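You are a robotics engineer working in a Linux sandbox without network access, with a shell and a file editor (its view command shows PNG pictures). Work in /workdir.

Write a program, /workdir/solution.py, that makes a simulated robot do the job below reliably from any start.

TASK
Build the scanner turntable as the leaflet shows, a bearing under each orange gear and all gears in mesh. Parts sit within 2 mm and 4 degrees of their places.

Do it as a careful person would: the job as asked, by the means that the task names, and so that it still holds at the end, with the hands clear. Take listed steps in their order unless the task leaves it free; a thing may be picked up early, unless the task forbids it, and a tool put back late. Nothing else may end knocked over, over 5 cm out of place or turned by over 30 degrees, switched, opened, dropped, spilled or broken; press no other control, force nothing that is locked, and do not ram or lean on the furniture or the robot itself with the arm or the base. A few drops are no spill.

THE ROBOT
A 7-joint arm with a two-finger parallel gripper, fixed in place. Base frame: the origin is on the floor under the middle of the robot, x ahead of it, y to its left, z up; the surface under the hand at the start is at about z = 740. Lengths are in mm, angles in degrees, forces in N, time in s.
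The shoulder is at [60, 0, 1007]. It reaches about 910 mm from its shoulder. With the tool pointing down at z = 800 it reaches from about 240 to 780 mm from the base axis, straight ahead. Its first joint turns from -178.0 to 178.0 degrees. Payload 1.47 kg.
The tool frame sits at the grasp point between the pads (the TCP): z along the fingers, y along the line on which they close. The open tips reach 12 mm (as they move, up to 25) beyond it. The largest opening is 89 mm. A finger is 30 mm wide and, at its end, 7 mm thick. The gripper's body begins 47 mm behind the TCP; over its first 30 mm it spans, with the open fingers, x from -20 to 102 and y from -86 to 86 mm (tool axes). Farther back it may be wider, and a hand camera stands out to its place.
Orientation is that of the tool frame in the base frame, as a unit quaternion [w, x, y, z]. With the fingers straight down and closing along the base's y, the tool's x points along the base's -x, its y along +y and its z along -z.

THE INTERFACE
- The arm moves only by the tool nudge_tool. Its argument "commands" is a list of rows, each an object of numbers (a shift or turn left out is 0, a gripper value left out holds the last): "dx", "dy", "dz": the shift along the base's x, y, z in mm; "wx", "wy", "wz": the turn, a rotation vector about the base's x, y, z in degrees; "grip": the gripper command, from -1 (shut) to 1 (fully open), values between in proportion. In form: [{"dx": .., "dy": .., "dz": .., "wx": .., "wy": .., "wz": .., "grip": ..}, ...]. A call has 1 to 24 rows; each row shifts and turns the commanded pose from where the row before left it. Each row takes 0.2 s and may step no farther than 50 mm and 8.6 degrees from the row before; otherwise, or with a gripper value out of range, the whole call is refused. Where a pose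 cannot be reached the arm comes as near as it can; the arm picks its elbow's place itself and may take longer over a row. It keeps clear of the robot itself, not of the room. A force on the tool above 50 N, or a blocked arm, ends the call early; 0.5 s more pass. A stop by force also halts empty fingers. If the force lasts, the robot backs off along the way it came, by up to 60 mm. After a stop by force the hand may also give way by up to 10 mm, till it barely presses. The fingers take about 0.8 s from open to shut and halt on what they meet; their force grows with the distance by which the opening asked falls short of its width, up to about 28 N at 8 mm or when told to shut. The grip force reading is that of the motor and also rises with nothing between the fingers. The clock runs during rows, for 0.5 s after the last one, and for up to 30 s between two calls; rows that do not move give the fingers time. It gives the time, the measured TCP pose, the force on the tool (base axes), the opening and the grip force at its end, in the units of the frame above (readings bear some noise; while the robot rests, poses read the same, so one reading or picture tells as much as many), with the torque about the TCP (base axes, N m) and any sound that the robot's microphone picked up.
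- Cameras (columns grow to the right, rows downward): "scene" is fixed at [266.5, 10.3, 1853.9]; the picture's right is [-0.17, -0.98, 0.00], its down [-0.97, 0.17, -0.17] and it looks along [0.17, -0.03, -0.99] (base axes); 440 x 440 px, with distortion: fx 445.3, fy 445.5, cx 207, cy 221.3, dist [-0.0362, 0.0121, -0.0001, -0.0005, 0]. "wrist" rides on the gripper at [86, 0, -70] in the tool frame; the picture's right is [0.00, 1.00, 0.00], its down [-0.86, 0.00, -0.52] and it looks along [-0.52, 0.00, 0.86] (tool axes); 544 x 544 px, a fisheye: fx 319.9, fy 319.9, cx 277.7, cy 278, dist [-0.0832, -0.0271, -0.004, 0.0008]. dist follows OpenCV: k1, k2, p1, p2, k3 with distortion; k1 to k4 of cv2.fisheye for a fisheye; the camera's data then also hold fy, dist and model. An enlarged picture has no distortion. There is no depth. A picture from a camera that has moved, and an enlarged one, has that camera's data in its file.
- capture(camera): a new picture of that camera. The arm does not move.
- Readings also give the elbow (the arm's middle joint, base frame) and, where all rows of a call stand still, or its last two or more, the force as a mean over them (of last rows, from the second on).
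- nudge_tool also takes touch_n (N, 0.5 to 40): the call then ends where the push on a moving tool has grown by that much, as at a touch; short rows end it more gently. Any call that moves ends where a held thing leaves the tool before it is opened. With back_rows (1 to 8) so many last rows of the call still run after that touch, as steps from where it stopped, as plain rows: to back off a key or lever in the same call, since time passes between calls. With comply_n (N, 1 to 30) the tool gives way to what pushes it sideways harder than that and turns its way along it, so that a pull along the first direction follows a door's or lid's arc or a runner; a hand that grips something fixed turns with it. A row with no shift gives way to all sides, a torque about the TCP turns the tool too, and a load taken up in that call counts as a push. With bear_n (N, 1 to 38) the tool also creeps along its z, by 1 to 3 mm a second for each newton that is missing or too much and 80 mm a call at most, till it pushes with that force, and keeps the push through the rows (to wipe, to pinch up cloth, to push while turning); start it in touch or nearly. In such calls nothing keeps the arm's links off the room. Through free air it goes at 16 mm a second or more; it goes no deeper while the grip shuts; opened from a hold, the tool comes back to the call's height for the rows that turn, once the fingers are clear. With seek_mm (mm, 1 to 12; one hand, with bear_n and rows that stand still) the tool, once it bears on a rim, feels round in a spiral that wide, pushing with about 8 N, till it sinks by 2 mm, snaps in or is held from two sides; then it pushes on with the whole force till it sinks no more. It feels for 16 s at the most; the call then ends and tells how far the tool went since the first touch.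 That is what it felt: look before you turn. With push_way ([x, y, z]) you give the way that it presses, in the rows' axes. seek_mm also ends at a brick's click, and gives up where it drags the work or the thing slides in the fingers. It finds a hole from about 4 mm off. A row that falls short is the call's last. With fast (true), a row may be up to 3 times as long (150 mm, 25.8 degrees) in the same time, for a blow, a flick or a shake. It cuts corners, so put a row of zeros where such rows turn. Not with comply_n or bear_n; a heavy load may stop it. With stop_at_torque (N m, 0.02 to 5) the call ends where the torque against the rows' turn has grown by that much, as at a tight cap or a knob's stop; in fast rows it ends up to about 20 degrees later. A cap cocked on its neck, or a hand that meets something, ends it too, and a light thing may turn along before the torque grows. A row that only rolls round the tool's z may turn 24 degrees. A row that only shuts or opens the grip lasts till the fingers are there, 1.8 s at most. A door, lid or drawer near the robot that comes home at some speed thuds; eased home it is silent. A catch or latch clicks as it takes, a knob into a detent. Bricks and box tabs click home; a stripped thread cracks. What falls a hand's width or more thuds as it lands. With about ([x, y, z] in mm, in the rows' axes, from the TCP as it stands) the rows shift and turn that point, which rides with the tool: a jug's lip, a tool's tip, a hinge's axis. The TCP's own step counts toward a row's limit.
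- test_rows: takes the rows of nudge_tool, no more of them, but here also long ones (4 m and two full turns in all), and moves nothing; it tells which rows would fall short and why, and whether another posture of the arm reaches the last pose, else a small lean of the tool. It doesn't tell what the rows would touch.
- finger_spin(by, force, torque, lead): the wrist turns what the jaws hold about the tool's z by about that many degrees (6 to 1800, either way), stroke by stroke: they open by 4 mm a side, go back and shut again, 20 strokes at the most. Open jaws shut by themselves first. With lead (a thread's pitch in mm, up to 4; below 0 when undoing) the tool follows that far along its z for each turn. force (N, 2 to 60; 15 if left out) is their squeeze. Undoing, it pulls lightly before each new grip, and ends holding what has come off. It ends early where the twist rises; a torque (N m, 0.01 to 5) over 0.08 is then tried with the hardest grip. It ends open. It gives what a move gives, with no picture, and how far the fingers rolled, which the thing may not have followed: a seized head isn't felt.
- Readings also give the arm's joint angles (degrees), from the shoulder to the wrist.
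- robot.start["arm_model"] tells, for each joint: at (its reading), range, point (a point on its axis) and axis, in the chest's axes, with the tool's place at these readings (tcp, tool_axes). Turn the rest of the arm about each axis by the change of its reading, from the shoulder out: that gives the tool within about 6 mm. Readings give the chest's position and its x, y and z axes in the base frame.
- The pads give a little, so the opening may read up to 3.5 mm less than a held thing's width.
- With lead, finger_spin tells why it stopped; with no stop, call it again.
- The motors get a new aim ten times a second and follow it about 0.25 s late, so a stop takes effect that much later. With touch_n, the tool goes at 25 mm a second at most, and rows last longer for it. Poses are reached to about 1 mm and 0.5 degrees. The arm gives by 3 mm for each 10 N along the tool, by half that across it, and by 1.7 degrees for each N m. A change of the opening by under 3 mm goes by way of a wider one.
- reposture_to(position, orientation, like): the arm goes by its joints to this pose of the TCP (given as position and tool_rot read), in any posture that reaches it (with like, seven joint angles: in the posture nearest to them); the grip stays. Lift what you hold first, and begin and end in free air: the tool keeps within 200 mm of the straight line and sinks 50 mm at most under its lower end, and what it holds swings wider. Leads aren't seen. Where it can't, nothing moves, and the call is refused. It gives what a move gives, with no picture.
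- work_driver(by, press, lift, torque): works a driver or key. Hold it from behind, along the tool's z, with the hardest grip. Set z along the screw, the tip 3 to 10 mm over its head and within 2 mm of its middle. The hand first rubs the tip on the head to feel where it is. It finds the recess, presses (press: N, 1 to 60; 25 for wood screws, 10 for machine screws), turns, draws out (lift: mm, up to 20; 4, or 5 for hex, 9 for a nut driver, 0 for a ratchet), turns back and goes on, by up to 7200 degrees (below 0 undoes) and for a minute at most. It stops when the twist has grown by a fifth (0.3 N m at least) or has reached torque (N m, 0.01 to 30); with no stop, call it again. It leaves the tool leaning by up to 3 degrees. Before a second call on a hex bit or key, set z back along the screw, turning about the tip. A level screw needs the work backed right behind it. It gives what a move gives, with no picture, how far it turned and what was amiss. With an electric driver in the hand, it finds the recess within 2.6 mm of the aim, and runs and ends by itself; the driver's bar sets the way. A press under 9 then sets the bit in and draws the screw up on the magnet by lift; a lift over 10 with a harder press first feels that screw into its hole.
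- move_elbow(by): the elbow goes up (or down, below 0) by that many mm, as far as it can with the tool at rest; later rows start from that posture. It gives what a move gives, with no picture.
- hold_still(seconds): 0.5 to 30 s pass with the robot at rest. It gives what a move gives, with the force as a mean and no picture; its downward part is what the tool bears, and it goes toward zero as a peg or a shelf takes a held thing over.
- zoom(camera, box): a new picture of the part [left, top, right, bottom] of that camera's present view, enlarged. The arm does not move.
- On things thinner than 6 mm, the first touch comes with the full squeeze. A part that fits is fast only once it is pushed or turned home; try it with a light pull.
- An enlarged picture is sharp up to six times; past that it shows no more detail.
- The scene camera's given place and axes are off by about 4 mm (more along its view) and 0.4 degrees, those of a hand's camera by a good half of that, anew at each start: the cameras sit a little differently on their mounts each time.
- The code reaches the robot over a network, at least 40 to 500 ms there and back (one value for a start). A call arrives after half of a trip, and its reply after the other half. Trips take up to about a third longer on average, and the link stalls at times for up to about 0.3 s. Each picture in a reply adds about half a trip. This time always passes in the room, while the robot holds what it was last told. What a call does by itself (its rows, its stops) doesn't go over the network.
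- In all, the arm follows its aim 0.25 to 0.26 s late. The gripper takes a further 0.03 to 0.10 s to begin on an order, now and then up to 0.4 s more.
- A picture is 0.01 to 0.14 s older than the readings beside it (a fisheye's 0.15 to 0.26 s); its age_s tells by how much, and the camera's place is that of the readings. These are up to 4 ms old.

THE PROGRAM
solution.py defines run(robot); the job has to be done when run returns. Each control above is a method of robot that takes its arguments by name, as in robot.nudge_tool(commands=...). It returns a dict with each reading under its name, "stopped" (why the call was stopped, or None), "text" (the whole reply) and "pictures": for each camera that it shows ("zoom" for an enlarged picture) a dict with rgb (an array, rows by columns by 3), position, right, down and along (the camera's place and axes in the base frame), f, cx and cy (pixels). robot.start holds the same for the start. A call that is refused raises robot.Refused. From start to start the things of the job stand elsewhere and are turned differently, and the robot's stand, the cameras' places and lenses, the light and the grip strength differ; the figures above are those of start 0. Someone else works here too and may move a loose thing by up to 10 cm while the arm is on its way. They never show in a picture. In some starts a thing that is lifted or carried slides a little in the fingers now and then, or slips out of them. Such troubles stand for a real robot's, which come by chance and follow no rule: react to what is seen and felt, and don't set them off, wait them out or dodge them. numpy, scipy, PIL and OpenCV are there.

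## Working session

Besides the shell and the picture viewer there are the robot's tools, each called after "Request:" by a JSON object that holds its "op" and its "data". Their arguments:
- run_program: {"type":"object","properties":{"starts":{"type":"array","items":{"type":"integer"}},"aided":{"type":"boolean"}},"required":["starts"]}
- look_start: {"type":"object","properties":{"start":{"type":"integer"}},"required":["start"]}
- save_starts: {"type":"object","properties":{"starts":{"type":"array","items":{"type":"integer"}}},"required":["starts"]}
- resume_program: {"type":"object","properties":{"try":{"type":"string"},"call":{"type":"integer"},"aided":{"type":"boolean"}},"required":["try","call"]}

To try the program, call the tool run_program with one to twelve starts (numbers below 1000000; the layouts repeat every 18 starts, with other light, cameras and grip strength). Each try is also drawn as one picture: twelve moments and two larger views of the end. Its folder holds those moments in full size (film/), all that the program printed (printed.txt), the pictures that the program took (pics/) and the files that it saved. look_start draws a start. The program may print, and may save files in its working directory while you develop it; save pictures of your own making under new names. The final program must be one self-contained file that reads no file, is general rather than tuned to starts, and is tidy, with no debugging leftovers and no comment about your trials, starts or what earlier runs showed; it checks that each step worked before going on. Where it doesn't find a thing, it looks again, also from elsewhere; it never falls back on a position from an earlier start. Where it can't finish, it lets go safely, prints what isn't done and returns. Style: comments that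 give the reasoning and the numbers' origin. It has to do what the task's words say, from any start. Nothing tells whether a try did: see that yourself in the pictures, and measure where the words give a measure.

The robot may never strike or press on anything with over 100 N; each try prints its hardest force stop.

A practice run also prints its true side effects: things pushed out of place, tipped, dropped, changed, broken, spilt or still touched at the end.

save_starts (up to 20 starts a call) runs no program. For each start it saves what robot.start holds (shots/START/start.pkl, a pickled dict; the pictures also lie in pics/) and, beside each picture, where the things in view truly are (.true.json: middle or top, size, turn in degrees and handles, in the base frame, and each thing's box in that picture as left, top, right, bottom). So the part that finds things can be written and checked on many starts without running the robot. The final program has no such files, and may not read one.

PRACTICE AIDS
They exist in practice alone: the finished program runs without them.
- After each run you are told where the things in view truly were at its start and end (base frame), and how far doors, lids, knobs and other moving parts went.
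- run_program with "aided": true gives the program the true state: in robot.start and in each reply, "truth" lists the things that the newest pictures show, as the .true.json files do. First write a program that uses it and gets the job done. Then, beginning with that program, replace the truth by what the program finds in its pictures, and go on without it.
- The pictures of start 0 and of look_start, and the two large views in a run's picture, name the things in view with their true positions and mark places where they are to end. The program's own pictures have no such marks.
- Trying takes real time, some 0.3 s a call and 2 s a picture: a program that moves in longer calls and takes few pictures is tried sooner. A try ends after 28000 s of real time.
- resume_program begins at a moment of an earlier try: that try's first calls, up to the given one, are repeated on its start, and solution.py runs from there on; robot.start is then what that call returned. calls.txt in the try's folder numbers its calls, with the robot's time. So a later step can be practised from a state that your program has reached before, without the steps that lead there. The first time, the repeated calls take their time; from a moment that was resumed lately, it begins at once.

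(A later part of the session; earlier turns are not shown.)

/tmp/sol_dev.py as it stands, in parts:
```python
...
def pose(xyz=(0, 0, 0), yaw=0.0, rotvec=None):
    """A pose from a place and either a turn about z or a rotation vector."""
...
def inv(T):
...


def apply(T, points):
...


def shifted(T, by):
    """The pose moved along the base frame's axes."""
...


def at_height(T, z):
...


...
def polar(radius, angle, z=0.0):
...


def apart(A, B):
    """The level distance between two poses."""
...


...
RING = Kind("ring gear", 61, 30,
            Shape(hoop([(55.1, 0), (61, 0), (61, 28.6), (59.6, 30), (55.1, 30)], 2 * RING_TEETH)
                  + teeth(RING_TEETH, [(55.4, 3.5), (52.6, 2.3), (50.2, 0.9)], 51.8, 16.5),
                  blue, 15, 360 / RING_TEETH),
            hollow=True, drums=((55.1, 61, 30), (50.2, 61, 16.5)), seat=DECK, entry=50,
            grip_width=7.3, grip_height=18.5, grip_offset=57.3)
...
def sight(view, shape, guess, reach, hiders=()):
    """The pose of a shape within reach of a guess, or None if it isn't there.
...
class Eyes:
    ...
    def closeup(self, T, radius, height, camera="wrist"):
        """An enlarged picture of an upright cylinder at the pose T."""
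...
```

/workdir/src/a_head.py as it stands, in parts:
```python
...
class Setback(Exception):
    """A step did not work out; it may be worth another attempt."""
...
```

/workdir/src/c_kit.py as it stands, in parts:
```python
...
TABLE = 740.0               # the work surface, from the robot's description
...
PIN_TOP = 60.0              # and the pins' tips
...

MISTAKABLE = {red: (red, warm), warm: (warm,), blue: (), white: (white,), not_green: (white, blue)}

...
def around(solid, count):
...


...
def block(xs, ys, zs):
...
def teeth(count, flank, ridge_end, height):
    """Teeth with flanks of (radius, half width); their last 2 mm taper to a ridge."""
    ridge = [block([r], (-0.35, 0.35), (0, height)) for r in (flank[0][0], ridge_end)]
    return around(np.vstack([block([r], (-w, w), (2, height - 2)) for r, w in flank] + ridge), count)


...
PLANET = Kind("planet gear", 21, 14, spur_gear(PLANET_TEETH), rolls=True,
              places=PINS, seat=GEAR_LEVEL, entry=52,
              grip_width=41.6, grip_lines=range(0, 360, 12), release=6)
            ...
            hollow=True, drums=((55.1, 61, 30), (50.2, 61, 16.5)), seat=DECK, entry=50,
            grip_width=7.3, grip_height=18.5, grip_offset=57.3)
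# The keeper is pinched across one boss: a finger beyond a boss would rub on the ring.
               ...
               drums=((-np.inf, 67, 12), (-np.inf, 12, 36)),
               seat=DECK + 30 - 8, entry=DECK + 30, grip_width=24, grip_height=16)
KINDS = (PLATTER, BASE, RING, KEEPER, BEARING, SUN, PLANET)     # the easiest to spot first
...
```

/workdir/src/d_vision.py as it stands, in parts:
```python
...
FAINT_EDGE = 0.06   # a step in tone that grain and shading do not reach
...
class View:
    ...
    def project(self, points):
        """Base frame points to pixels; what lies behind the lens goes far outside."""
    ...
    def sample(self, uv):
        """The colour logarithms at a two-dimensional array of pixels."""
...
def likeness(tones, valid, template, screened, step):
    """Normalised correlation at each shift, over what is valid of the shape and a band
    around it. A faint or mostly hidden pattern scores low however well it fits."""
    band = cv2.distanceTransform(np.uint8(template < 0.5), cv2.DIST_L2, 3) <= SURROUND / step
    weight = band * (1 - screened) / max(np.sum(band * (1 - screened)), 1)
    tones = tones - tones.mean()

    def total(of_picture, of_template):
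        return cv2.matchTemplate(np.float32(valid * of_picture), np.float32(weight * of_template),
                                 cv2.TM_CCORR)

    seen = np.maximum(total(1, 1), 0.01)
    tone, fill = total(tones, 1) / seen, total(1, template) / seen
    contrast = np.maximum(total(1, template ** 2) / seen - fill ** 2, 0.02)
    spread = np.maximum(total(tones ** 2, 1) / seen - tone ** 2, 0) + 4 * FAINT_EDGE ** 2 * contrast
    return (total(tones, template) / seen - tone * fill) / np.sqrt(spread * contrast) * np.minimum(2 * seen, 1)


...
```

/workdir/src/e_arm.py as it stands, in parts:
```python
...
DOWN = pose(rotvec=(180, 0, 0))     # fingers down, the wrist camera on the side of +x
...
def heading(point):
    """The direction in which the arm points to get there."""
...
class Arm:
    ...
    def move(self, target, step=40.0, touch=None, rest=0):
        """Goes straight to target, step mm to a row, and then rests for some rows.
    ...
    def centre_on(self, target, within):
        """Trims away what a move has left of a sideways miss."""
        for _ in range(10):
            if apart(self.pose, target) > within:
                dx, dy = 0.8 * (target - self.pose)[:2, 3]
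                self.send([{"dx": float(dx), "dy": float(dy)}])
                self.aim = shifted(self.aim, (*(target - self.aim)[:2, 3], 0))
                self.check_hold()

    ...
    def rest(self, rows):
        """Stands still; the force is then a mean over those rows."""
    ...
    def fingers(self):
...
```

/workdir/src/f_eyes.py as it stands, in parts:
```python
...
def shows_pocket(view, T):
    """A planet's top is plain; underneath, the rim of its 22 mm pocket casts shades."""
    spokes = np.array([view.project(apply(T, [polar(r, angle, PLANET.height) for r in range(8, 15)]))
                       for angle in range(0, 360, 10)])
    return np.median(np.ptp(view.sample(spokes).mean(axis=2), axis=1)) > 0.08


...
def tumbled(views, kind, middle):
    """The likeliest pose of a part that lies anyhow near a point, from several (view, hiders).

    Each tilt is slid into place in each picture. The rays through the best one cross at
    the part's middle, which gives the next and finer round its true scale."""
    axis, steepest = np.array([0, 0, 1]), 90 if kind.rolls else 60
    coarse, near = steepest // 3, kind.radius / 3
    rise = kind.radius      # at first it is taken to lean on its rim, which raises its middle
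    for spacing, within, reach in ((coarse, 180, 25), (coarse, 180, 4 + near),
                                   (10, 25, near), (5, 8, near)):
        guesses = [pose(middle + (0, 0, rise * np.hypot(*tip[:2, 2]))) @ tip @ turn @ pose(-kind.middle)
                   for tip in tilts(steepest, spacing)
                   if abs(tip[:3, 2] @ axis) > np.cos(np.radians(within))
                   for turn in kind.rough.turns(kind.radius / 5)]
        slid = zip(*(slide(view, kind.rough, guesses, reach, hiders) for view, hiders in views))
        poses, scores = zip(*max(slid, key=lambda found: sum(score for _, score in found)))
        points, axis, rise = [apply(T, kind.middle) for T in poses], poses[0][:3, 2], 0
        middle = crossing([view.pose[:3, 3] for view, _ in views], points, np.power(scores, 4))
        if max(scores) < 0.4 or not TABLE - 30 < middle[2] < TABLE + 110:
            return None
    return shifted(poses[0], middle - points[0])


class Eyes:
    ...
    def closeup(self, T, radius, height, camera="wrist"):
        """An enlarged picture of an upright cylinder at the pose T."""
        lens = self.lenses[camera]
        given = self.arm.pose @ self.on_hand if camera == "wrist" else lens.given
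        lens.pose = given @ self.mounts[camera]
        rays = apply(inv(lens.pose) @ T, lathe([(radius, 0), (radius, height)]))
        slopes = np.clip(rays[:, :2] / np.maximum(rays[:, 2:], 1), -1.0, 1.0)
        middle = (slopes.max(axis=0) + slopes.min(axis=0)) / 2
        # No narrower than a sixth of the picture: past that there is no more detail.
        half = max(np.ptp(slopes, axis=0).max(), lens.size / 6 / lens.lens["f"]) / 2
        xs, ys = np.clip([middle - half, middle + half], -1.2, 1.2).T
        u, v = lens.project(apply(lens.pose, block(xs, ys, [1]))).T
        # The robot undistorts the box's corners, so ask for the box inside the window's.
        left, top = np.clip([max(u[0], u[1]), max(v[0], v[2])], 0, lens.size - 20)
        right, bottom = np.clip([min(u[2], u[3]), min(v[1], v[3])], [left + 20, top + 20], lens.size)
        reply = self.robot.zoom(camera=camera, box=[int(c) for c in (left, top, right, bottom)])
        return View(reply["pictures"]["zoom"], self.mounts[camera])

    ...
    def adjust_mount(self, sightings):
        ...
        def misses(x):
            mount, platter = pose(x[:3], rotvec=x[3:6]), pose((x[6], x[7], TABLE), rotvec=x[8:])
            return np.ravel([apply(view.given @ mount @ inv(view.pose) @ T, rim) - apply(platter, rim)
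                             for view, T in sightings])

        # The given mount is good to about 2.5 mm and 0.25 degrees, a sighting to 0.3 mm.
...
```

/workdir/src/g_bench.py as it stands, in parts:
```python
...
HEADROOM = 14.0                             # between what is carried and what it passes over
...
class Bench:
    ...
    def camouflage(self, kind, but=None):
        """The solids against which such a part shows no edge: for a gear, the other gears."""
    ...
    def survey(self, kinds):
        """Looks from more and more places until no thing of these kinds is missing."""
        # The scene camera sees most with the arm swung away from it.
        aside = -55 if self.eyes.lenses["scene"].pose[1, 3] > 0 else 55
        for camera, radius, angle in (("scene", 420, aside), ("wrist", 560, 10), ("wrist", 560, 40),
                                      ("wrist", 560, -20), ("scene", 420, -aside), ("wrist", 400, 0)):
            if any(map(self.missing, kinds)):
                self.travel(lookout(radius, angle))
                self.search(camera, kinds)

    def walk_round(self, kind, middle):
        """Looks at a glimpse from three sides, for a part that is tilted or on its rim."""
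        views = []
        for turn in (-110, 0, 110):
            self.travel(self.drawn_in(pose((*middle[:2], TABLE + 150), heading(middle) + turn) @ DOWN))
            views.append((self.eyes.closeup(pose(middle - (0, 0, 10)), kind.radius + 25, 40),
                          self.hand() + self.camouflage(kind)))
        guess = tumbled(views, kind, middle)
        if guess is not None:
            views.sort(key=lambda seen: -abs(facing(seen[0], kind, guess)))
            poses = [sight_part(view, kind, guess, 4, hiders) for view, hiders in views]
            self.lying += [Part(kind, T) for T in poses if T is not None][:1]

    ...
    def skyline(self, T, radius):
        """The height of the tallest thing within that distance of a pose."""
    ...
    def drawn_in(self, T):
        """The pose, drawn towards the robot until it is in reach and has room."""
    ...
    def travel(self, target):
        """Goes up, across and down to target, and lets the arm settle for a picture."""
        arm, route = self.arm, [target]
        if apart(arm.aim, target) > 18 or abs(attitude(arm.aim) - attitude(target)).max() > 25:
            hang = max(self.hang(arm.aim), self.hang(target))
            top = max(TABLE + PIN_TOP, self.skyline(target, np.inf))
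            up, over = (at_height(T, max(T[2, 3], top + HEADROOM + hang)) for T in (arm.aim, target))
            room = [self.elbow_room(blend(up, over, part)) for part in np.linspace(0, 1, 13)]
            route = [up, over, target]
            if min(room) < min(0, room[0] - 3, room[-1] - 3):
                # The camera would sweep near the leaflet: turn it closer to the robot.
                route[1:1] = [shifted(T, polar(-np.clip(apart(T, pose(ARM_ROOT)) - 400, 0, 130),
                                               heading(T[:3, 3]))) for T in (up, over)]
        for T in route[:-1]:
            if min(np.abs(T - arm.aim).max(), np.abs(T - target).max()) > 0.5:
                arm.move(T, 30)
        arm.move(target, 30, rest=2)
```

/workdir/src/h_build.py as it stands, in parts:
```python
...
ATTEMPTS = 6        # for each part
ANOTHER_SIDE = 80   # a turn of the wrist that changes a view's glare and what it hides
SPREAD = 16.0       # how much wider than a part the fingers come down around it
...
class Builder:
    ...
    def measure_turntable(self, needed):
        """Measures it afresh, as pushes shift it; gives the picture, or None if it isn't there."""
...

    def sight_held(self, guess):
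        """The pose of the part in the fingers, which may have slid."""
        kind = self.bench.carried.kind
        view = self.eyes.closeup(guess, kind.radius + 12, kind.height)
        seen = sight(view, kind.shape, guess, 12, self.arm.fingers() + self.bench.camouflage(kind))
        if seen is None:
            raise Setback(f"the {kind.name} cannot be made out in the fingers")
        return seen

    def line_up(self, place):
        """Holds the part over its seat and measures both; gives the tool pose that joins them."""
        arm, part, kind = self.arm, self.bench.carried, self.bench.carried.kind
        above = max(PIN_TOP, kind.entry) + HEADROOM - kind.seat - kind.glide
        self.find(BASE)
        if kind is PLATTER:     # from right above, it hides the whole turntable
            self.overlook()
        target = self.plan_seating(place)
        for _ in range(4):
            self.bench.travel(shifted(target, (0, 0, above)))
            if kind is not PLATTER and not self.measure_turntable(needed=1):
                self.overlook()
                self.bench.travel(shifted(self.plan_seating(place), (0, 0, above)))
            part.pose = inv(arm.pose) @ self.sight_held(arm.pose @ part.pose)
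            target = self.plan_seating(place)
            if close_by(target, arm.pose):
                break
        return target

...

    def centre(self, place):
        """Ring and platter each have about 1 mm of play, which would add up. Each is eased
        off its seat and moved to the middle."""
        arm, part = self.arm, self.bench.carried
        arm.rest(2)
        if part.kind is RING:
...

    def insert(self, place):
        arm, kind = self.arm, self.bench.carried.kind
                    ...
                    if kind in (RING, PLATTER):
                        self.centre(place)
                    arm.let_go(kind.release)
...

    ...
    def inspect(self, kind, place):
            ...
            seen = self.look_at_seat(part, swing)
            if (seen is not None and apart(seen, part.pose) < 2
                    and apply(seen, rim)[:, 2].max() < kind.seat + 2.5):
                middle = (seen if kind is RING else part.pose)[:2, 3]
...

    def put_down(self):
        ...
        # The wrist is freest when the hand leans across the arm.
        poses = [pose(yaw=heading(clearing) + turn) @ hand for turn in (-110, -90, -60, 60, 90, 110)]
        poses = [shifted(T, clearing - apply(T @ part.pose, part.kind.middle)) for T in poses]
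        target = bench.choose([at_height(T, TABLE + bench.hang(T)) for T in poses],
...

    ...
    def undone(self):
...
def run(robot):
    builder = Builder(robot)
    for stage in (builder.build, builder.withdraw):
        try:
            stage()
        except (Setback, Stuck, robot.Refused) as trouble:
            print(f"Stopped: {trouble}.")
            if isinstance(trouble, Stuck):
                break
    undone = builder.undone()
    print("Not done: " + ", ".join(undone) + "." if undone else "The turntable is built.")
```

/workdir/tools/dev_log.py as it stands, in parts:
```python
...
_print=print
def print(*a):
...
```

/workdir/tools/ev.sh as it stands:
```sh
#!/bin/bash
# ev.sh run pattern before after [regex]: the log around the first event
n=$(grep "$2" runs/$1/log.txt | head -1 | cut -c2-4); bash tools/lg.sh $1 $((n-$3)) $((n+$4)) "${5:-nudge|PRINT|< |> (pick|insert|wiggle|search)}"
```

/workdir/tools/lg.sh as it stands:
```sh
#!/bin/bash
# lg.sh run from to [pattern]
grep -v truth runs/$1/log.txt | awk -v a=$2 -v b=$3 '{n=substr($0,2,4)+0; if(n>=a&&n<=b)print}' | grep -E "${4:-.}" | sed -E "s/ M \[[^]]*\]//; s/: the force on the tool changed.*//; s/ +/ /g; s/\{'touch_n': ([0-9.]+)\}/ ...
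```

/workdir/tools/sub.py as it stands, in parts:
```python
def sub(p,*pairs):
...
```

```bash
cd /workdir && cp -r src src_v3 && python3 - <<'E'
import sys; sys.path.insert(0,'tools')
from sub import sub
sub('h_build.py',
(('    def centre(self, place):','    def insert(self, place):'),
'''    def centre(self):
        """Ring and platter each have about 1 mm of play, which would add up. Each is eased
        off its seat and moved onto the turntable's axis."""
        arm, part = self.arm, self.bench.carried
        arm.rest(2)
        if part.kind is RING:
            self.measure_turntable(needed=2)
        seat = shifted(self.turntable.pose, (0, 0, part.kind.seat))
        seen = self.sight_held(at_height(arm.pose @ part.pose, seat[2, 3]))
        if seen is not None:    # else the look after letting go decides
            target = shifted(arm.pose, (*(seat - seen)[:2, 3], 1))
            arm.move(target)
            arm.centre_on(target, 0.3)

'''),
("self.centre(place)","self.centre()"),
(('    def sight_held(self, guess):','    def line_up(self, place):'),
'''    def sight_held(self, guess):
        """The pose of the part in the fingers, which may have slid, or None."""
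        kind = self.bench.carried.kind
        view = self.eyes.closeup(guess, kind.radius + 12, kind.height)
        return sight(view, kind.shape, guess, 12, self.arm.fingers() + self.bench.camouflage(kind))

'''),
('''            part.pose = inv(arm.pose) @ self.sight_held(arm.pose @ part.pose)
''','''            seen = self.sight_held(arm.pose @ part.pose)
            if seen is None:
                raise Setback(f"the {kind.name} cannot be made out in the fingers")
            part.pose = inv(arm.pose) @ seen
'''),
("apart(seen, part.pose) < 2\n","apart(seen, pose(place)) < TOLERANCE\n"),
("ANOTHER_SIDE = 80 ","TOLERANCE = 1.7     # the 2 mm that the job allows, less the error of measuring\nANOTHER_SIDE = 80 "),
)
sub('e_arm.py',
('''        """Trims away what a move has left of a sideways miss."""
        for _ in range(10):
            if apart(self.pose, target) > within:
''','''        """Trims away what a move has left of a sideways miss. Each landing scatters anew,
        so it gradually settles for less."""
        for allowed in np.linspace(within, within + 0.4, 10):
            if apart(self.pose, target) > allowed:
'''))
E
awk 'length>100{print FILENAME": "FNR": "length}' src/*.py
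```

```text
src/c_kit.py: 72: 101
src/d_vision.py: 194: 111
src/f_eyes.py: 35: 101
src/f_eyes.py: 77: 104
src/f_eyes.py: 114: 101
src/f_eyes.py: 134: 102
src/g_bench.py: 222: 102
src/g_bench.py: 231: 103
src/g_bench.py: 323: 101
src/h_build.py: 353: 101
```

```bash
cd /workdir && python3 - <<'E'
import sys; sys.path.insert(0,'tools')
from sub import sub
sub('c_kit.py',
('''    return around(np.vstack([block([r], (-w, w), (2, height - 2)) for r, w in flank] + ridge), count)
''','''    body = [block([r], (-w, w), (2, height - 2)) for r, w in flank]
    return around(np.vstack(body + ridge), count)
'''),
('''MISTAKABLE = {''','''# For each tone, those of the parts that also stand out in it.
MISTAKABLE = {'''))
sub('d_vision.py',
('''    return (total(tones, template) / seen - tone * fill) / np.sqrt(spread * contrast) * np.minimum(2 * seen, 1)
''','''    covariance = total(tones, template) / seen - tone * fill
    return covariance / np.sqrt(spread * contrast) * np.minimum(2 * seen, 1)
'''))
sub('f_eyes.py',
('''    spokes = np.array([view.project(apply(T, [polar(r, angle, PLANET.height) for r in range(8, 15)]))
                       for angle in range(0, 360, 10)])
    return np.median(np.ptp(view.sample(spokes).mean(axis=2), axis=1)) > 0.08
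''','''    spokes = around(block(range(8, 15), [0], [PLANET.height]), 36)
    greys = view.sample(np.array([view.project(apply(T, spoke)) for spoke in spokes])).mean(axis=2)
    return np.median(np.ptp(greys, axis=1)) > 0.08      # a little over FAINT_EDGE
'''),
('''        guesses = [pose(middle + (0, 0, rise * np.hypot(*tip[:2, 2]))) @ tip @ turn @ pose(-kind.middle)
''','''        guesses = [pose(middle + (0, 0, rise * np.hypot(*tip[:2, 2])))
                   @ tip @ turn @ pose(-kind.middle)
'''),
('''        left, top = np.clip([max(u[0], u[1]), max(v[0], v[2])], 0, lens.size - 20)
        right, bottom = np.clip([min(u[2], u[3]), min(v[1], v[3])], [left + 20, top + 20], lens.size)
        reply = self.robot.zoom(camera=camera, box=[int(c) for c in (left, top, right, bottom)])
''','''        first = np.clip([max(u[0], u[1]), max(v[0], v[2])], 0, lens.size - 20)
        last = np.clip([min(u[2], u[3]), min(v[1], v[3])], first + 20, lens.size)
        reply = self.robot.zoom(camera=camera, box=[int(c) for c in (*first, *last)])
'''),
('''            return np.ravel([apply(view.given @ mount @ inv(view.pose) @ T, rim) - apply(platter, rim)
                             for view, T in sightings])
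''','''            seen = [apply(view.given @ mount @ inv(view.pose) @ T, rim) for view, T in sightings]
            return np.ravel(seen - apply(platter, rim))
'''))
sub('g_bench.py',
('''        for camera, radius, angle in (("scene", 420, aside), ("wrist", 560, 10), ("wrist", 560, 40),
                                      ("wrist", 560, -20), ("scene", 420, -aside), ("wrist", 400, 0)):
''','''        stations = (("scene", 420, aside), ("wrist", 560, 10), ("wrist", 560, 40),
                    ("wrist", 560, -20), ("scene", 420, -aside), ("wrist", 400, 0))
        for camera, radius, angle in stations:
'''),
('''            self.travel(self.drawn_in(pose((*middle[:2], TABLE + 150), heading(middle) + turn) @ DOWN))
''','''            above = pose((*middle[:2], TABLE + 150), heading(middle) + turn) @ DOWN
            self.travel(self.drawn_in(above))
'''),
('''            top = max(TABLE + PIN_TOP, self.skyline(target, np.inf))
            up, over = (at_height(T, max(T[2, 3], top + HEADROOM + hang)) for T in (arm.aim, target))
''','''            safe = max(TABLE + PIN_TOP, self.skyline(target, np.inf)) + HEADROOM + hang
            up, over = (at_height(T, max(T[2, 3], safe)) for T in (arm.aim, target))
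'''))
sub('h_build.py',
('''        poses = [pose(yaw=heading(clearing) + turn) @ hand for turn in (-110, -90, -60, 60, 90, 110)]
''','''        turns = (-110, -90, -60, 60, 90, 110)
        poses = [pose(yaw=heading(clearing) + turn) @ hand for turn in turns]
'''),
(('    for stage in (builder.build, builder.withdraw):','    undone = builder.undone()'),
'''    for stage in (builder.build, builder.withdraw):
        try:
            stage()
        except Stuck as trouble:
            print(f"Stopped where the hand is: {trouble}.")
            break
        except Exception as trouble:    # whatever ends the building, the hand is still emptied
            print(f"Stopped: {trouble}.")
'''))
E
awk 'length>100{print FILENAME": "FNR": "length}' src/*.py
cat > tools/dev_play.py <<'E'

_c0=Builder.centre
def _centre(self):
    arm,part=self.arm,self.bench.carried
    if part.kind is RING:
        home=shifted(arm.pose,(0,0,1))
        for a in range(0,360,30):
            arm.move(shifted(home,polar(2.6,a)),rest=2)
            self.measure_turntable(needed=2)
            seat=shifted(self.turntable.pose,(0,0,part.kind.seat))
            seen=self.sight_held(at_height(arm.pose@part.pose,seat[2,3]))
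            if seen is not None:
                d=(seen-seat)[:2,3]; _print('play',a,d.round(2),round(float(np.hypot(*d)),2),arm.force.round(1))
                home=shifted(at_height(arm.pose,home[2,3]),(*(-d),0))
        arm.move(home,rest=2)
    _c0(self)
Builder.centre=_centre
E
bash tools/build.sh tools/dev_log.py tools/dev_play.py
```

```text
(no output)
```

Request:
{"op": "run_program", "data": {"starts": [46], "aided": true}}

```text
start 46: the program ran to its end; ended at 434 s after 318 calls; force stops 0; side effects: none; picture: runs/031_start46/film.png
truly, at the start (base frame, mm): turntable base middle [627.0, -16.0, 770.0], turned 104.0 degrees; ball bearing middle [452.0, 176.0, 743.0], turned -44.0 degrees; planet gear middle [383.0, -300.0, 747.0], turned -144.0 degrees; ball bearing middle [776.0, 64.0, 743.0], turned 72.0 degrees; planet gear middle [551.0, -163.0, 747.0], turned -171.0 degrees; ball bearing middle [457.0, -99.0, 743.0], turned -74.0 degrees; planet gear middle [506.0, -261.0, 747.0], turned -155.0 degrees; sun gear middle [517.0, 130.0, 747.0], turned -147.0 degrees; ring gear middle [604.0, 298.0, 755.0], turned 175.0 degrees; gear keeper middle [734.0, 195.0, 744.0], turned -3.0 degrees; turntable platter middle [689.0, -236.0, 758.0], turned 16.0 degrees; stepper driver middle [566.0, -469.0, 756.0], turned -93.0 degrees; stepper driver middle [614.0, -470.0, 756.0], turned -86.0 degrees; antistatic pad middle [590.0, -500.0, 742.0], turned -90.0 degrees; stepper driver middle [568.0, -528.0, 756.0], turned -96.0 degrees; stepper driver middle [613.0, -530.0, 756.0], turned -83.0 degrees
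truly, at the end (base frame, mm): turntable base middle [627.0, -16.0, 770.0], turned 104.0 degrees; turntable platter middle [626.0, -15.0, 814.0], turned 39.0 degrees; leaflet middle [926.0, -23.0, 873.0], turned -90.0 degrees
play 0 [ 1.36 -0.35] 1.4 [-2.3  0.   0.2]
play 30 [1.29 0.4 ] 1.35 [-3.8 -1.4 -0.7]
play 60 [1.05 1.32] 1.69 [-1.5 -2.7 -0.9]
play 90 [0.96 1.42] 1.71 [ 0.2 -1.9 -1.9]
play 120 [0.83 1.01] 1.31 [ 1.9 -3.  -0.4]
play 150 [0.67 0.78] 1.03 [ 1.6 -2.3  0.4]
play 180 [-0.8 -0.5] 0.94 [ 3.6 -1.4 -0.3]
play 210 [-0.93 -0.44] 1.02 [ 3.  -2.5  0.8]
play 240 [-1.54 -0.68] 1.68 [1.8 0.  1. ]
play 270 [-1.56 -0.7 ] 1.71 [ 0.6  2.2 -0.5]
play 300 [ 1.02 -1.97] 2.21 [0.2 2.8 0.1]
play 330 [ 1.87 -2.01] 2.74 [-0.9  2.5 -1.9]
The turntable is built.
calls 318 t 433.6 cpu 24
```

```bash
cd /workdir && python3 - <<'E'
import sys; sys.path.insert(0,'tools')
from sub import sub
sub('h_build.py',
(('    def centre(self):','    def insert(self, place):'),
'''    def centre(self):
        """Ring and platter have over 1 mm of play each, which would add up. So they are moved
        onto the turntable's axis while they still hang just clear, and drag nothing along."""
        arm = self.arm
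        arm.rest(2)
        if self.bench.carried.kind is RING:
            self.measure_turntable(needed=2)
        seen = self.sight_held()
        if seen is not None:    # else the look after letting go decides
            arm.centre_on(shifted(arm.pose, (*(self.turntable.pose - seen)[:2, 3], 0)), 0.3)

'''),
(('    def sight_held(self, guess):','    def line_up(self, place):'),
'''    def sight_held(self):
        """The pose of the part in the fingers, which may have slid, or None."""
        kind, guess = self.bench.carried.kind, self.arm.pose @ self.bench.carried.pose
        view = self.eyes.closeup(guess, kind.radius + 12, kind.height)
        return sight(view, kind.shape, guess, 12, self.arm.fingers() + self.bench.camouflage(kind))

'''),
("self.sight_held(arm.pose @ part.pose)","self.sight_held()"))
sub('c_kit.py',
("grip_height=18.5, grip_offset=57.3)","grip_height=18.5, grip_offset=57.3, glide=2.5)"),
("grip_width=24, grip_height=16)","grip_width=24, grip_height=16, glide=3)"))
E
bash tools/build.sh tools/dev_log.py
```

```text
(no output)
```

Request:
{"op": "run_program", "data": {"starts": [47,48,49,50,51,52], "aided": true}}

```text
start 47: the program ran to its end; ended at 411 s after 250 calls; force stops 0; side effects: none; picture: runs/032_start47/film.png
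truly, at the start (base frame, mm): turntable base middle [609.0, -9.0, 770.0], turned -94.0 degrees; ball bearing middle [741.0, -34.0, 743.0], turned -98.0 degrees; planet gear middle [476.0, 80.0, 747.0], turned -53.0 degrees; ball bearing middle [492.0, -177.0, 743.0], turned 121.0 degrees; planet gear middle [478.0, -51.0, 747.0], turned -71.0 degrees; ball bearing middle [438.0, -147.0, 743.0], turned 52.0 degrees; planet gear middle [388.0, -46.0, 747.0], turned 28.0 degrees; sun gear middle [568.0, 203.0, 747.0], turned -127.0 degrees; ring gear middle [581.0, 337.0, 755.0], turned 118.0 degrees; gear keeper middle [658.0, 132.0, 744.0], turned -111.0 degrees; turntable platter middle [658.0, -185.0, 758.0], turned 20.0 degrees
truly, at the end (base frame, mm): turntable base middle [609.0, -9.0, 770.0], turned -94.0 degrees; turntable platter middle [609.0, -10.0, 814.0], turned 46.0 degrees; leaflet middle [868.0, -30.0, 873.0], turned -90.0 degrees; magnifying glass middle [820.0, -320.0, 749.0], turned 176.0 degrees; stepper driver middle [564.0, -420.0, 756.0], turned -86.0 degrees; stepper driver middle [516.0, -419.0, 756.0], turned -93.0 degrees; fan bridge middle [665.0, -430.0, 747.0], turned -87.0 degrees; antistatic pad middle [540.0, -450.0, 742.0], turned -90.0 degrees; stepper driver middle [563.0, -480.0, 756.0], turned -83.0 degrees; stepper driver middle [518.0, -478.0, 756.0], turned -96.0 degrees
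The turntable is built.
calls 250 t 410.6 cpu 15

start 48: the program ran to its end; ended at 420 s after 271 calls; force stops 0; side effects: none; picture: runs/032_start48/film.png
truly, at the start (base frame, mm): turntable base middle [655.0, 162.0, 770.0], turned -86.0 degrees; ball bearing middle [659.0, 419.0, 743.0], turned -95.0 degrees; planet gear middle [413.0, 19.0, 747.0], turned -142.0 degrees; ball bearing middle [521.0, 23.0, 743.0], turned -101.0 degrees; planet gear middle [538.0, 153.0, 747.0], turned -95.0 degrees; ball bearing middle [605.0, 272.0, 743.0], turned 61.0 degrees; planet gear middle [536.0, -62.0, 747.0], turned 145.0 degrees; sun gear middle [587.0, 354.0, 747.0], turned -135.0 degrees; ring gear middle [710.0, 325.0, 755.0], turned -2.0 degrees; gear keeper middle [520.0, 270.0, 744.0], turned 2.0 degrees; turntable platter middle [681.0, -95.0, 758.0], turned 5.0 degrees; stepper driver middle [566.0, -319.0, 756.0], turned -93.0 degrees; stepper driver middle [614.0, -320.0, 756.0], turned -86.0 degrees; antistatic pad middle [590.0, -350.0, 742.0], turned -90.0 degrees; stepper driver middle [568.0, -378.0, 756.0], turned -96.0 degrees; stepper driver middle [613.0, -380.0, 756.0], turned -83.0 degrees
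truly, at the end (base frame, mm): turntable base middle [656.0, 162.0, 770.0], turned -85.0 degrees; turntable platter middle [656.0, 162.0, 814.0], turned -35.0 degrees; leaflet middle [916.0, 103.0, 873.0], turned -92.0 degrees
The turntable is built.
calls 271 t 420.2 cpu 16

start 49: the program ran to its end; ended at 371 s after 267 calls; force stops 0; side effects: none; picture: runs/032_start49/film.png
truly, at the start (base frame, mm): turntable base middle [620.0, 44.0, 770.0], turned -86.0 degrees; ball bearing middle [724.0, 68.0, 743.0], turned -1.0 degrees; planet gear middle [418.0, 23.0, 747.0], turned 35.0 degrees; ball bearing middle [426.0, -192.0, 743.0], turned 167.0 degrees; planet gear middle [483.0, 166.0, 747.0], turned -39.0 degrees; ball bearing middle [590.0, 155.0, 743.0], turned 93.0 degrees; planet gear middle [349.0, -60.0, 747.0], turned -111.0 degrees; sun gear middle [683.0, 223.0, 747.0], turned 131.0 degrees; ring gear middle [596.0, 366.0, 755.0], turned 70.0 degrees; gear keeper middle [369.0, 215.0, 744.0], turned -142.0 degrees; turntable platter middle [585.0, -140.0, 758.0], turned 21.0 degrees; stepper driver middle [516.0, -369.0, 756.0], turned -93.0 degrees; stepper driver middle [564.0, -370.0, 756.0], turned -86.0 degrees; antistatic pad middle [540.0, -400.0, 742.0], turned -90.0 degrees; stepper driver middle [518.0, -428.0, 756.0], turned -96.0 degrees; stepper driver middle [563.0, -430.0, 756.0], turned -83.0 degrees
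truly, at the end (base frame, mm): turntable base middle [620.0, 44.0, 770.0], turned -86.0 degrees; turntable platter middle [621.0, 44.0, 814.0], turned 49.0 degrees; leaflet middle [863.0, 53.0, 873.0], turned -89.0 degrees; magnifying glass middle [820.0, -270.0, 749.0], turned 176.0 degrees; stepper driver middle [564.0, -370.0, 756.0], turned -86.0 degrees; stepper driver middle [516.0, -369.0, 756.0], turned -93.0 degrees; fan bridge middle [665.0, -380.0, 747.0], turned -87.0 degrees; antistatic pad middle [540.0, -400.0, 742.0], turned -90.0 degrees; stepper driver middle [563.0, -430.0, 756.0], turned -83.0 degrees
The turntable is built.
calls 267 t 370.7 cpu 16

start 50: the program ran to its end; ended at 434 s after 269 calls; force stops 0; side effects: none; picture: runs/032_start50/film.png
truly, at the start (base frame, mm): turntable base middle [554.0, 81.0, 770.0], turned -90.0 degrees; ball bearing middle [323.0, 135.0, 743.0], turned -82.0 degrees; planet gear middle [427.0, 138.0, 747.0], turned 61.0 degrees; ball bearing middle [334.0, -191.0, 743.0], turned 44.0 degrees; planet gear middle [475.0, -240.0, 747.0], turned -4.0 degrees; ball bearing middle [574.0, 284.0, 743.0], turned 19.0 degrees; planet gear middle [523.0, -74.0, 747.0], turned -114.0 degrees; sun gear middle [465.0, 251.0, 747.0], turned -84.0 degrees; ring gear middle [694.0, 276.0, 755.0], turned -122.0 degrees; gear keeper middle [342.0, -50.0, 744.0], turned 140.0 degrees; turntable platter middle [653.0, -98.0, 758.0], turned 18.0 degrees; stepper driver middle [516.0, -419.0, 756.0], turned -93.0 degrees; stepper driver middle [564.0, -420.0, 756.0], turned -86.0 degrees; stepper driver middle [518.0, -478.0, 756.0], turned -96.0 degrees; antistatic pad middle [540.0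, -450.0, 742.0], turned -90.0 degrees; stepper driver middle [563.0, -480.0, 756.0], turned -83.0 degrees
truly, at the end (base frame, mm): turntable base middle [553.0, 81.0, 770.0], turned -90.0 degrees; turntable platter middle [552.0, 80.0, 814.0], turned 46.0 degrees; leaflet middle [867.0, -43.0, 873.0], turned -90.0 degrees
The turntable is built.
calls 269 t 433.4 cpu 15

start 51: the program ran to its end; ended at 365 s after 258 calls; force stops 0; side effects: none; picture: runs/032_start51/film.png
truly, at the start (base frame, mm): turntable base middle [666.0, 45.0, 770.0], turned -6.0 degrees; ball bearing middle [430.0, 50.0, 743.0], turned 75.0 degrees; planet gear middle [529.0, -75.0, 747.0], turned -137.0 degrees; ball bearing middle [633.0, 239.0, 743.0], turned 146.0 degrees; planet gear middle [519.0, 13.0, 747.0], turned 87.0 degrees; ball bearing middle [576.0, 158.0, 743.0], turned 130.0 degrees; planet gear middle [567.0, -233.0, 747.0], turned 176.0 degrees; sun gear middle [527.0, 101.0, 747.0], turned -114.0 degrees; ring gear middle [594.0, 362.0, 755.0], turned 36.0 degrees; gear keeper middle [494.0, 208.0, 744.0], turned 139.0 degrees; turntable platter middle [700.0, -140.0, 758.0], turned 6.0 degrees
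truly, at the end (base frame, mm): turntable base middle [666.0, 45.0, 770.0], turned -6.0 degrees; turntable platter middle [666.0, 45.0, 814.0], turned -76.0 degrees; leaflet middle [923.0, 60.0, 873.0], turned -92.0 degrees; magnifying glass middle [870.0, -270.0, 749.0], turned 176.0 degrees; stepper driver middle [614.0, -370.0, 756.0], turned -86.0 degrees; stepper driver middle [566.0, -369.0, 756.0], turned -93.0 degrees
Trying again: the platter is not where it was.
The turntable is built.
calls 258 t 364.8 cpu 18

start 52: the program ran to its end; ended at 399 s after 270 calls; force stops 0; side effects: none; picture: runs/032_start52/film.png
truly, at the start (base frame, mm): turntable base middle [663.0, 94.0, 770.0], turned -88.0 degrees; ball bearing middle [801.0, 275.0, 743.0], turned 10.0 degrees; planet gear middle [536.0, 136.0, 747.0], turned 170.0 degrees; ball bearing middle [476.0, 69.0, 743.0], turned -63.0 degrees; planet gear middle [537.0, -29.0, 747.0], turned 115.0 degrees; ball bearing middle [571.0, 205.0, 743.0], turned -132.0 degrees; planet gear middle [558.0, -190.0, 747.0], turned -28.0 degrees; sun gear middle [471.0, 166.0, 747.0], turned 57.0 degrees; ring gear middle [640.0, 444.0, 755.0], turned 175.0 degrees; gear keeper middle [707.0, 254.0, 744.0], turned 12.0 degrees; turntable platter middle [690.0, -106.0, 758.0], turned 6.0 degrees
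truly, at the end (base frame, mm): turntable base middle [664.0, 94.0, 770.0], turned -89.0 degrees; turntable platter middle [664.0, 94.0, 814.0], turned 32.0 degrees; leaflet middle [974.0, 115.0, 873.0], turned -91.0 degrees; stepper driver middle [664.0, -320.0, 756.0], turned -86.0 degrees; stepper driver middle [616.0, -319.0, 756.0], turned -93.0 degrees; magnifying glass middle [920.0, -220.0, 749.0], turned 176.0 degrees; fan bridge middle [765.0, -330.0, 747.0], turned -87.0 degrees; antistatic pad middle [640.0, -350.0, 742.0], turned -90.0 degrees; stepper driver middle [618.0, -378.0, 756.0], turned -96.0 degrees; stepper driver middle [663.0, -380.0, 756.0], turned -83.0 degrees
The turntable is built.
calls 270 t 399.4 cpu 16
```

```bash
cd /workdir && python3 tools/fin.py 032; python3 tools/tr.py 032; bash tools/lg.sh 032_start50 246 269 "nudge|PRINT|< |> |fit.*(ring|platter)" | sed 's/ j \[.*//'
```

```text
032_start47   sun   -0.1, -0.1 =0.2 | ring  -0.0,  0.3 =0.3 | keep  -0.1, -0.1 =0.1 | plat   0.1, -0.4 =0.4 
032_start48   sun   -0.4,  0.2 =0.4 | ring   0.3,  0.3 =0.4 | keep  -0.1, -0.1 =0.1 | plat   0.6,  0.8 =1.0 
032_start49   sun   -0.1, -0.1 =0.2 | ring   0.1, -0.2 =0.3 | keep   0.1, -0.1 =0.1 | plat   0.1,  0.1 =0.1 
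032_start50   sun   -0.1,  0.1 =0.1 | ring  -0.1,  0.1 =0.2 | keep  -0.2, -0.0 =0.2 | plat  -0.6,  0.0 =0.6 
032_start51   sun   -0.2,  0.0 =0.2 | ring   0.9, -0.6 =1.1 | keep  -0.0,  0.1 =0.1 | plat   0.1,  0.0 =0.1 
032_start52   sun    0.3, -0.5 =0.6 | ring   0.8, -0.2 =0.8 | keep  -0.1, -0.1 =0.1 | plat   0.4,  0.6 =0.7 
032_start47   0,0  0,-1  0,-1/P0,-1
032_start48   0,0  1,0  0,0  0,0/P0,0
032_start49   0,0  2,0/P2,0  1,0/P1,0
032_start50   0,0  0,0/P-1,0  -1,0/P-1,-1
032_start51   0,0  1,0  0,0  0,0/P0,0
032_start52   1,1  1,0  1,1/P1,1  0,1/P0,0
[246 404] > measure 
[246 404] < measure (553.07,80.20,740.00) y120.3 t0.0
[247 407] nudge 6 [554.9, 79.2, 859.2] F [0.0, 0.4, -0.3] w 24.2
[248 407] fit 248 platter F (555.34,78.65,820.18) y45.1 t0.2 1.00 #261
[248 407] fit 248 platter L (555.37,78.75,820.40) y45.1 t0.2 1.00 #262
[248 407] < line_up (552.56,80.57,837.80) y75.5 t0.3
[249 409] nudge 3 [551.9, 80.8, 849.9] F [-0.3, 0.5, -0.8] w 24.2
[250 410] nudge 2 t4 [551.8, 81.4, 845.0] F [-0.4, 0.5, -0.8] w 24.2
[251 411] nudge 1 [552.3, 80.1, 844.8] F [-0.7, 0.8, -1.0] w 24.2
[252 414] nudge 8 t6 [552.0, 80.0, 834.9] F [-0.6, 0.9, -0.4] w 24.2
[253 415] nudge 2 [552.1, 79.9, 834.9] F [-0.3, 1.0, -1.1] w 24.2
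[254 415] fit 254 platter F (552.54,80.01,796.23) y45.1 t0.2 1.00 #263
[254 415] fit 254 platter L (552.51,79.95,796.10) y45.1 t0.3 1.00 #264
[255 417] nudge 1 [553.2, 80.4, 834.9] F [-0.3, 0.4, -0.3] w 24.2
[256 418] nudge 1 [552.1, 79.7, 835.0] F [-0.4, 0.3, 0.0] w 24.2
[257 419] nudge 1 [552.2, 79.9, 835.0] F [0.3, 0.5, 0.1] w 24.2
[258 420] nudge 1 [553.2, 80.3, 835.0] F [-0.1, 0.8, -0.5] w 24.2
[259 421] nudge 1 [553.4, 80.2, 835.4] F [-0.9, -0.1, -1.1] w 24.2
[260 422] nudge 1 [553.4, 80.2, 835.3] F [-0.2, -1.0, -0.9] w 24.2
[261 423] nudge 1 [551.9, 79.9, 835.9] F [-0.1, 0.3, -0.9] w 24.2
[262 424] nudge 1 [552.7, 79.8, 835.4] F [-0.2, -0.3, -1.4] w 24.2
[263 425] nudge 1 [552.3, 79.6, 835.4] F [0.4, 0.6, -0.1] w 31.9
[264 427] nudge 7 t10 [551.8, 80.5, 848.4] F [-0.3, 0.2, 0.5] w 31.9
[265 429] nudge 2 [552.4, 80.7, 866.1] F [-0.2, 0.3, 0.0] w 31.9
[265 429] > inspect platter 
[266 430] nudge 1 [553.0, 80.5, 871.4] F [0.3, -0.3, 1.0] w 31.9
[267 431] nudge 5 [539.5, 24.1, 883.8] F [-0.2, -0.3, 0.5] w 31.9
[268 431] fit 268 platter F (552.45,80.25,796.30) y135.7 t0.1 1.00 #265
[268 431] fit 268 platter L (552.45,80.23,796.00) y135.7 t0.0 1.00 #266
[268 431] PRINT The platter is in its place.
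[269 433] nudge 2 [538.5, 24.5, 919.9] F [-0.1, -0.4, 0.2] w 31.9
[269 433] PRINT The turntable is built.
```

```bash
cd /workdir && bash tools/lg.sh 032_start49 246 269 "nudge|PRINT|< |> |fit.*(ring|platter)" | sed 's/ j \[.*//'; bash tools/ev.sh 032_start51 "ring gear is in" 22 0 "nudge|PRINT|< |fit.*(ring|platter)" | sed 's/ j \[.*//'
```

```text
[246 347] nudge 10 t4 [585.8, -138.8, 781.2] F [-0.5, -0.1, 0.2] w 40.2
[247 348] nudge 1 [585.7, -139.0, 781.2] F [-0.6, 0.0, 0.0] w 23.5
[248 350] nudge 7 t10 [586.3, -139.2, 792.9] F [0.3, -0.6, -0.8] w 23.5
[248 350] > insert 
[248 350] > line_up 
[248 350] > overlook
[249 351] nudge 3 [587.3, -140.3, 859.6] F [0.0, 0.3, -0.8] w 23.5
[250 353] nudge 6 [587.8, -45.4, 861.6] F [0.6, 0.2, -1.6] w 23.5
[251 353] > measure 
[251 353] < measure (621.97,43.94,740.00) y123.7 t0.0
[252 355] nudge 6 [621.3, 45.0, 859.4] F [0.0, -0.6, -0.8] w 23.5
[253 355] fit 253 platter F (622.41,44.28,818.10) y48.7 t0.3 1.00 #264
[253 355] fit 253 platter L (622.42,44.36,818.20) y48.7 t0.3 1.00 #265
[253 355] < line_up (621.11,44.63,840.20) y78.4 t0.1
[254 357] nudge 3 [620.7, 44.3, 851.8] F [1.0, -0.6, -1.1] w 23.5
[255 357] nudge 1 t4 [621.2, 44.4, 847.3] F [0.1, -0.4, -0.6] w 23.5
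[256 360] nudge 8 t6 [622.3, 45.0, 837.9] F [0.0, 1.2, -1.5] w 23.5
[257 360] nudge 2 [622.3, 45.0, 838.0] F [-0.4, -0.2, -1.8] w 23.5
[258 360] fit 258 platter F (623.30,43.91,796.81) y48.7 t0.2 1.00 #266
[258 360] fit 258 platter L (623.29,43.95,796.80) y48.7 t0.1 1.00 #267
[259 362] nudge 1 [621.8, 44.5, 838.9] F [-0.1, 0.5, -1.1] w 23.5
[260 363] nudge 1 [620.8, 45.2, 839.7] F [0.2, -0.3, -1.2] w 23.5
[261 364] nudge 1 [620.9, 45.2, 839.8] F [0.4, -1.2, -0.2] w 31.1
[262 366] nudge 7 t10 [620.3, 45.4, 850.6] F [-0.1, 0.4, 0.0] w 31.1
[263 367] nudge 2 [620.4, 45.5, 865.2] F [0.5, 1.0, 0.5] w 31.1
[263 367] > inspect platter 
[264 368] nudge 1 [620.5, 45.8, 870.5] F [1.0, 0.0, 0.4] w 31.1
[265 369] nudge 5 [609.4, -15.3, 884.5] F [0.2, 0.1, -0.5] w 31.1
[266 369] fit 266 platter F (622.03,43.96,795.73) y139.2 t0.1 1.00 #268
[266 369] fit 266 platter L (622.04,44.00,796.00) y139.2 t0.0 1.00 #269
[266 369] PRINT The platter is in its place.
[267 371] nudge 2 [609.1, -13.5, 919.9] F [0.1, 0.4, 0.4] w 31.1
[267 371] PRINT The turntable is built.
[177 254] nudge 1 [651.0, -13.2, 882.8] F [0.0, -0.4, 0.3] w 23.6
[178 257] nudge 13 [537.3, 341.0, 838.9] F [-1.2, -0.6, 0.3] w 23.6
[179 258] nudge 3 [536.7, 341.0, 815.1] F [0.1, 0.9, -0.1] w 23.6
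[180 258] fit 180 ring gear F (593.69,362.96,740.61) y1.6 t0.1 0.88 #174
[180 258] fit 180 ring gear L (593.86,362.91,740.00) y1.4 t0.0 0.69 #175
[180 258] < examine (593.86,362.91,740.00) y1.4 t0.0
[180 258] < plan_grasp (540.51,342.00,783.45) y111.4 t0.0 w7.3 o23.3
[181 260] nudge 3 [540.6, 342.1, 802.9] F [-0.2, 0.8, 0.5] w 23.6
[182 262] nudge 7 t4 [540.3, 341.6, 782.7] F [-0.4, -0.7, 0.0] w 23.6
[183 263] nudge 1 [539.9, 342.3, 782.7] F [-0.4, 0.1, -0.3] w 7.4
[184 265] nudge 7 t10 [540.0, 341.8, 794.8] F [-0.2, 0.2, -0.7] w 7.4
[185 266] nudge 3 [539.8, 342.3, 856.7] F [0.0, 0.2, -0.6] w 7.4
[186 269] nudge 12 [609.4, 53.6, 857.4] F [-0.1, 0.4, -0.9] w 7.4
[187 269] < measure (666.31,46.23,740.00) y-155.8 t0.0
[188 269] fit 188 ring gear F (665.70,48.09,815.43) y-25.3 t0.5 0.70 #189
[188 269] < line_up (610.01,53.90,818.13) y80.7 t0.5
[189 271] nudge 3 [609.4, 53.9, 848.2] F [0.4, 0.1, -0.3] w 7.4
[190 273] nudge 4 t4 [609.9, 53.8, 834.4] F [-0.6, -0.8, -0.7] w 7.4
[191 276] nudge 15 t6 [609.8, 54.1, 816.9] F [1.0, 0.5, 0.6] w 7.4
[192 277] nudge 2 [609.7, 54.1, 816.8] F [0.2, 0.2, 1.6] w 7.4
[193 277] < measure (666.32,45.92,740.00) y-155.7 t0.0
[194 277] fit 194 ring gear F (666.70,45.78,774.70) y-27.2 t0.2 0.51 #203
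[195 279] nudge 1 [609.6, 54.0, 815.5] F [0.1, 0.4, 0.1] w 15.4
[196 281] nudge 7 t10 [609.7, 53.9, 828.0] F [-0.4, 0.9, -0.5] w 15.4
[197 282] nudge 4 [609.6, 54.1, 865.5] F [0.3, -0.2, 0.8] w 15.4
[198 284] nudge 5 [655.2, -13.3, 885.1] F [-0.2, 0.3, 0.9] w 15.4
[199 284] < measure (666.43,46.13,740.00) y-155.6 t0.0
[199 284] fit 199 ring gear F (667.50,45.58,773.62) y-155.9 t1.5 0.91 #217
[199 284] fit 199 ring gear L (667.30,45.52,774.00) y-156.0 t0.0 0.75 #218
[199 284] PRINT The ring gear is in its place.
[199 284] < plan_grasp (477.69,190.64,766.17) y49.2 t0.0 w16 o32.0
```

```bash
cd /workdir && python3 tools/ov.py 032_start51 2 560 174 189 203 217; for d in runs/0{26,28,30,32}_*; do echo -n "$(basename $d) "; grep -E "fit [0-9]+ ring gear F" $d/log.txt | awk '{printf "%s ", $(NF-1)}'; echo; done | cut -c1-120
```

```text
026_start23 0.94 
026_start24 0.97 
026_start25 0.95 0.88 0.94 
026_start26 0.97 0.89 0.26 0.88 0.23 0.86 0.73 0.87 0.90 
026_start28 0.94 0.93 0.81 0.89 
026_start32 0.91 0.85 0.89 0.84 
028_start33 0.96 0.89 0.03 0.04 0.03 0.05 0.03 0.04 0.16 0.17 0.17 0.18 0.20 0.24 0.23 0.26 0.25 0.22 0.18 0.20 0.23 0.2
028_start34 0.94 
028_start35 0.96 0.81 0.07 0.07 0.02 0.09 0.07 0.06 0.95 0.85 0.76 0.87 
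028_start36 0.95 0.90 0.88 0.92 
028_start37 0.96 0.01 0.95 0.85 0.91 0.77 0.71 0.81 0.86 
028_start39 0.95 
030_start34 0.95 0.91 0.80 0.71 0.93 
030_start41 0.95 0.95 0.88 0.73 0.94 
030_start42 0.96 0.94 0.77 0.71 0.90 
030_start43 0.94 0.88 0.86 0.46 0.87 0.87 0.90 0.82 0.70 0.86 
030_start44 0.95 0.88 0.89 0.89 0.72 0.90 
030_start45 0.97 0.88 0.90 0.78 0.86 
032_start47 0.95 0.91 0.81 0.79 0.87 
032_start48 0.87 0.86 0.79 0.60 0.72 
032_start49 0.96 0.89 0.87 0.78 0.88 
032_start50 0.95 0.90 0.84 0.75 0.84 
032_start51 0.93 0.88 0.70 0.51 0.91 
032_start52 0.91 0.90 0.77 0.69 0.94 
```

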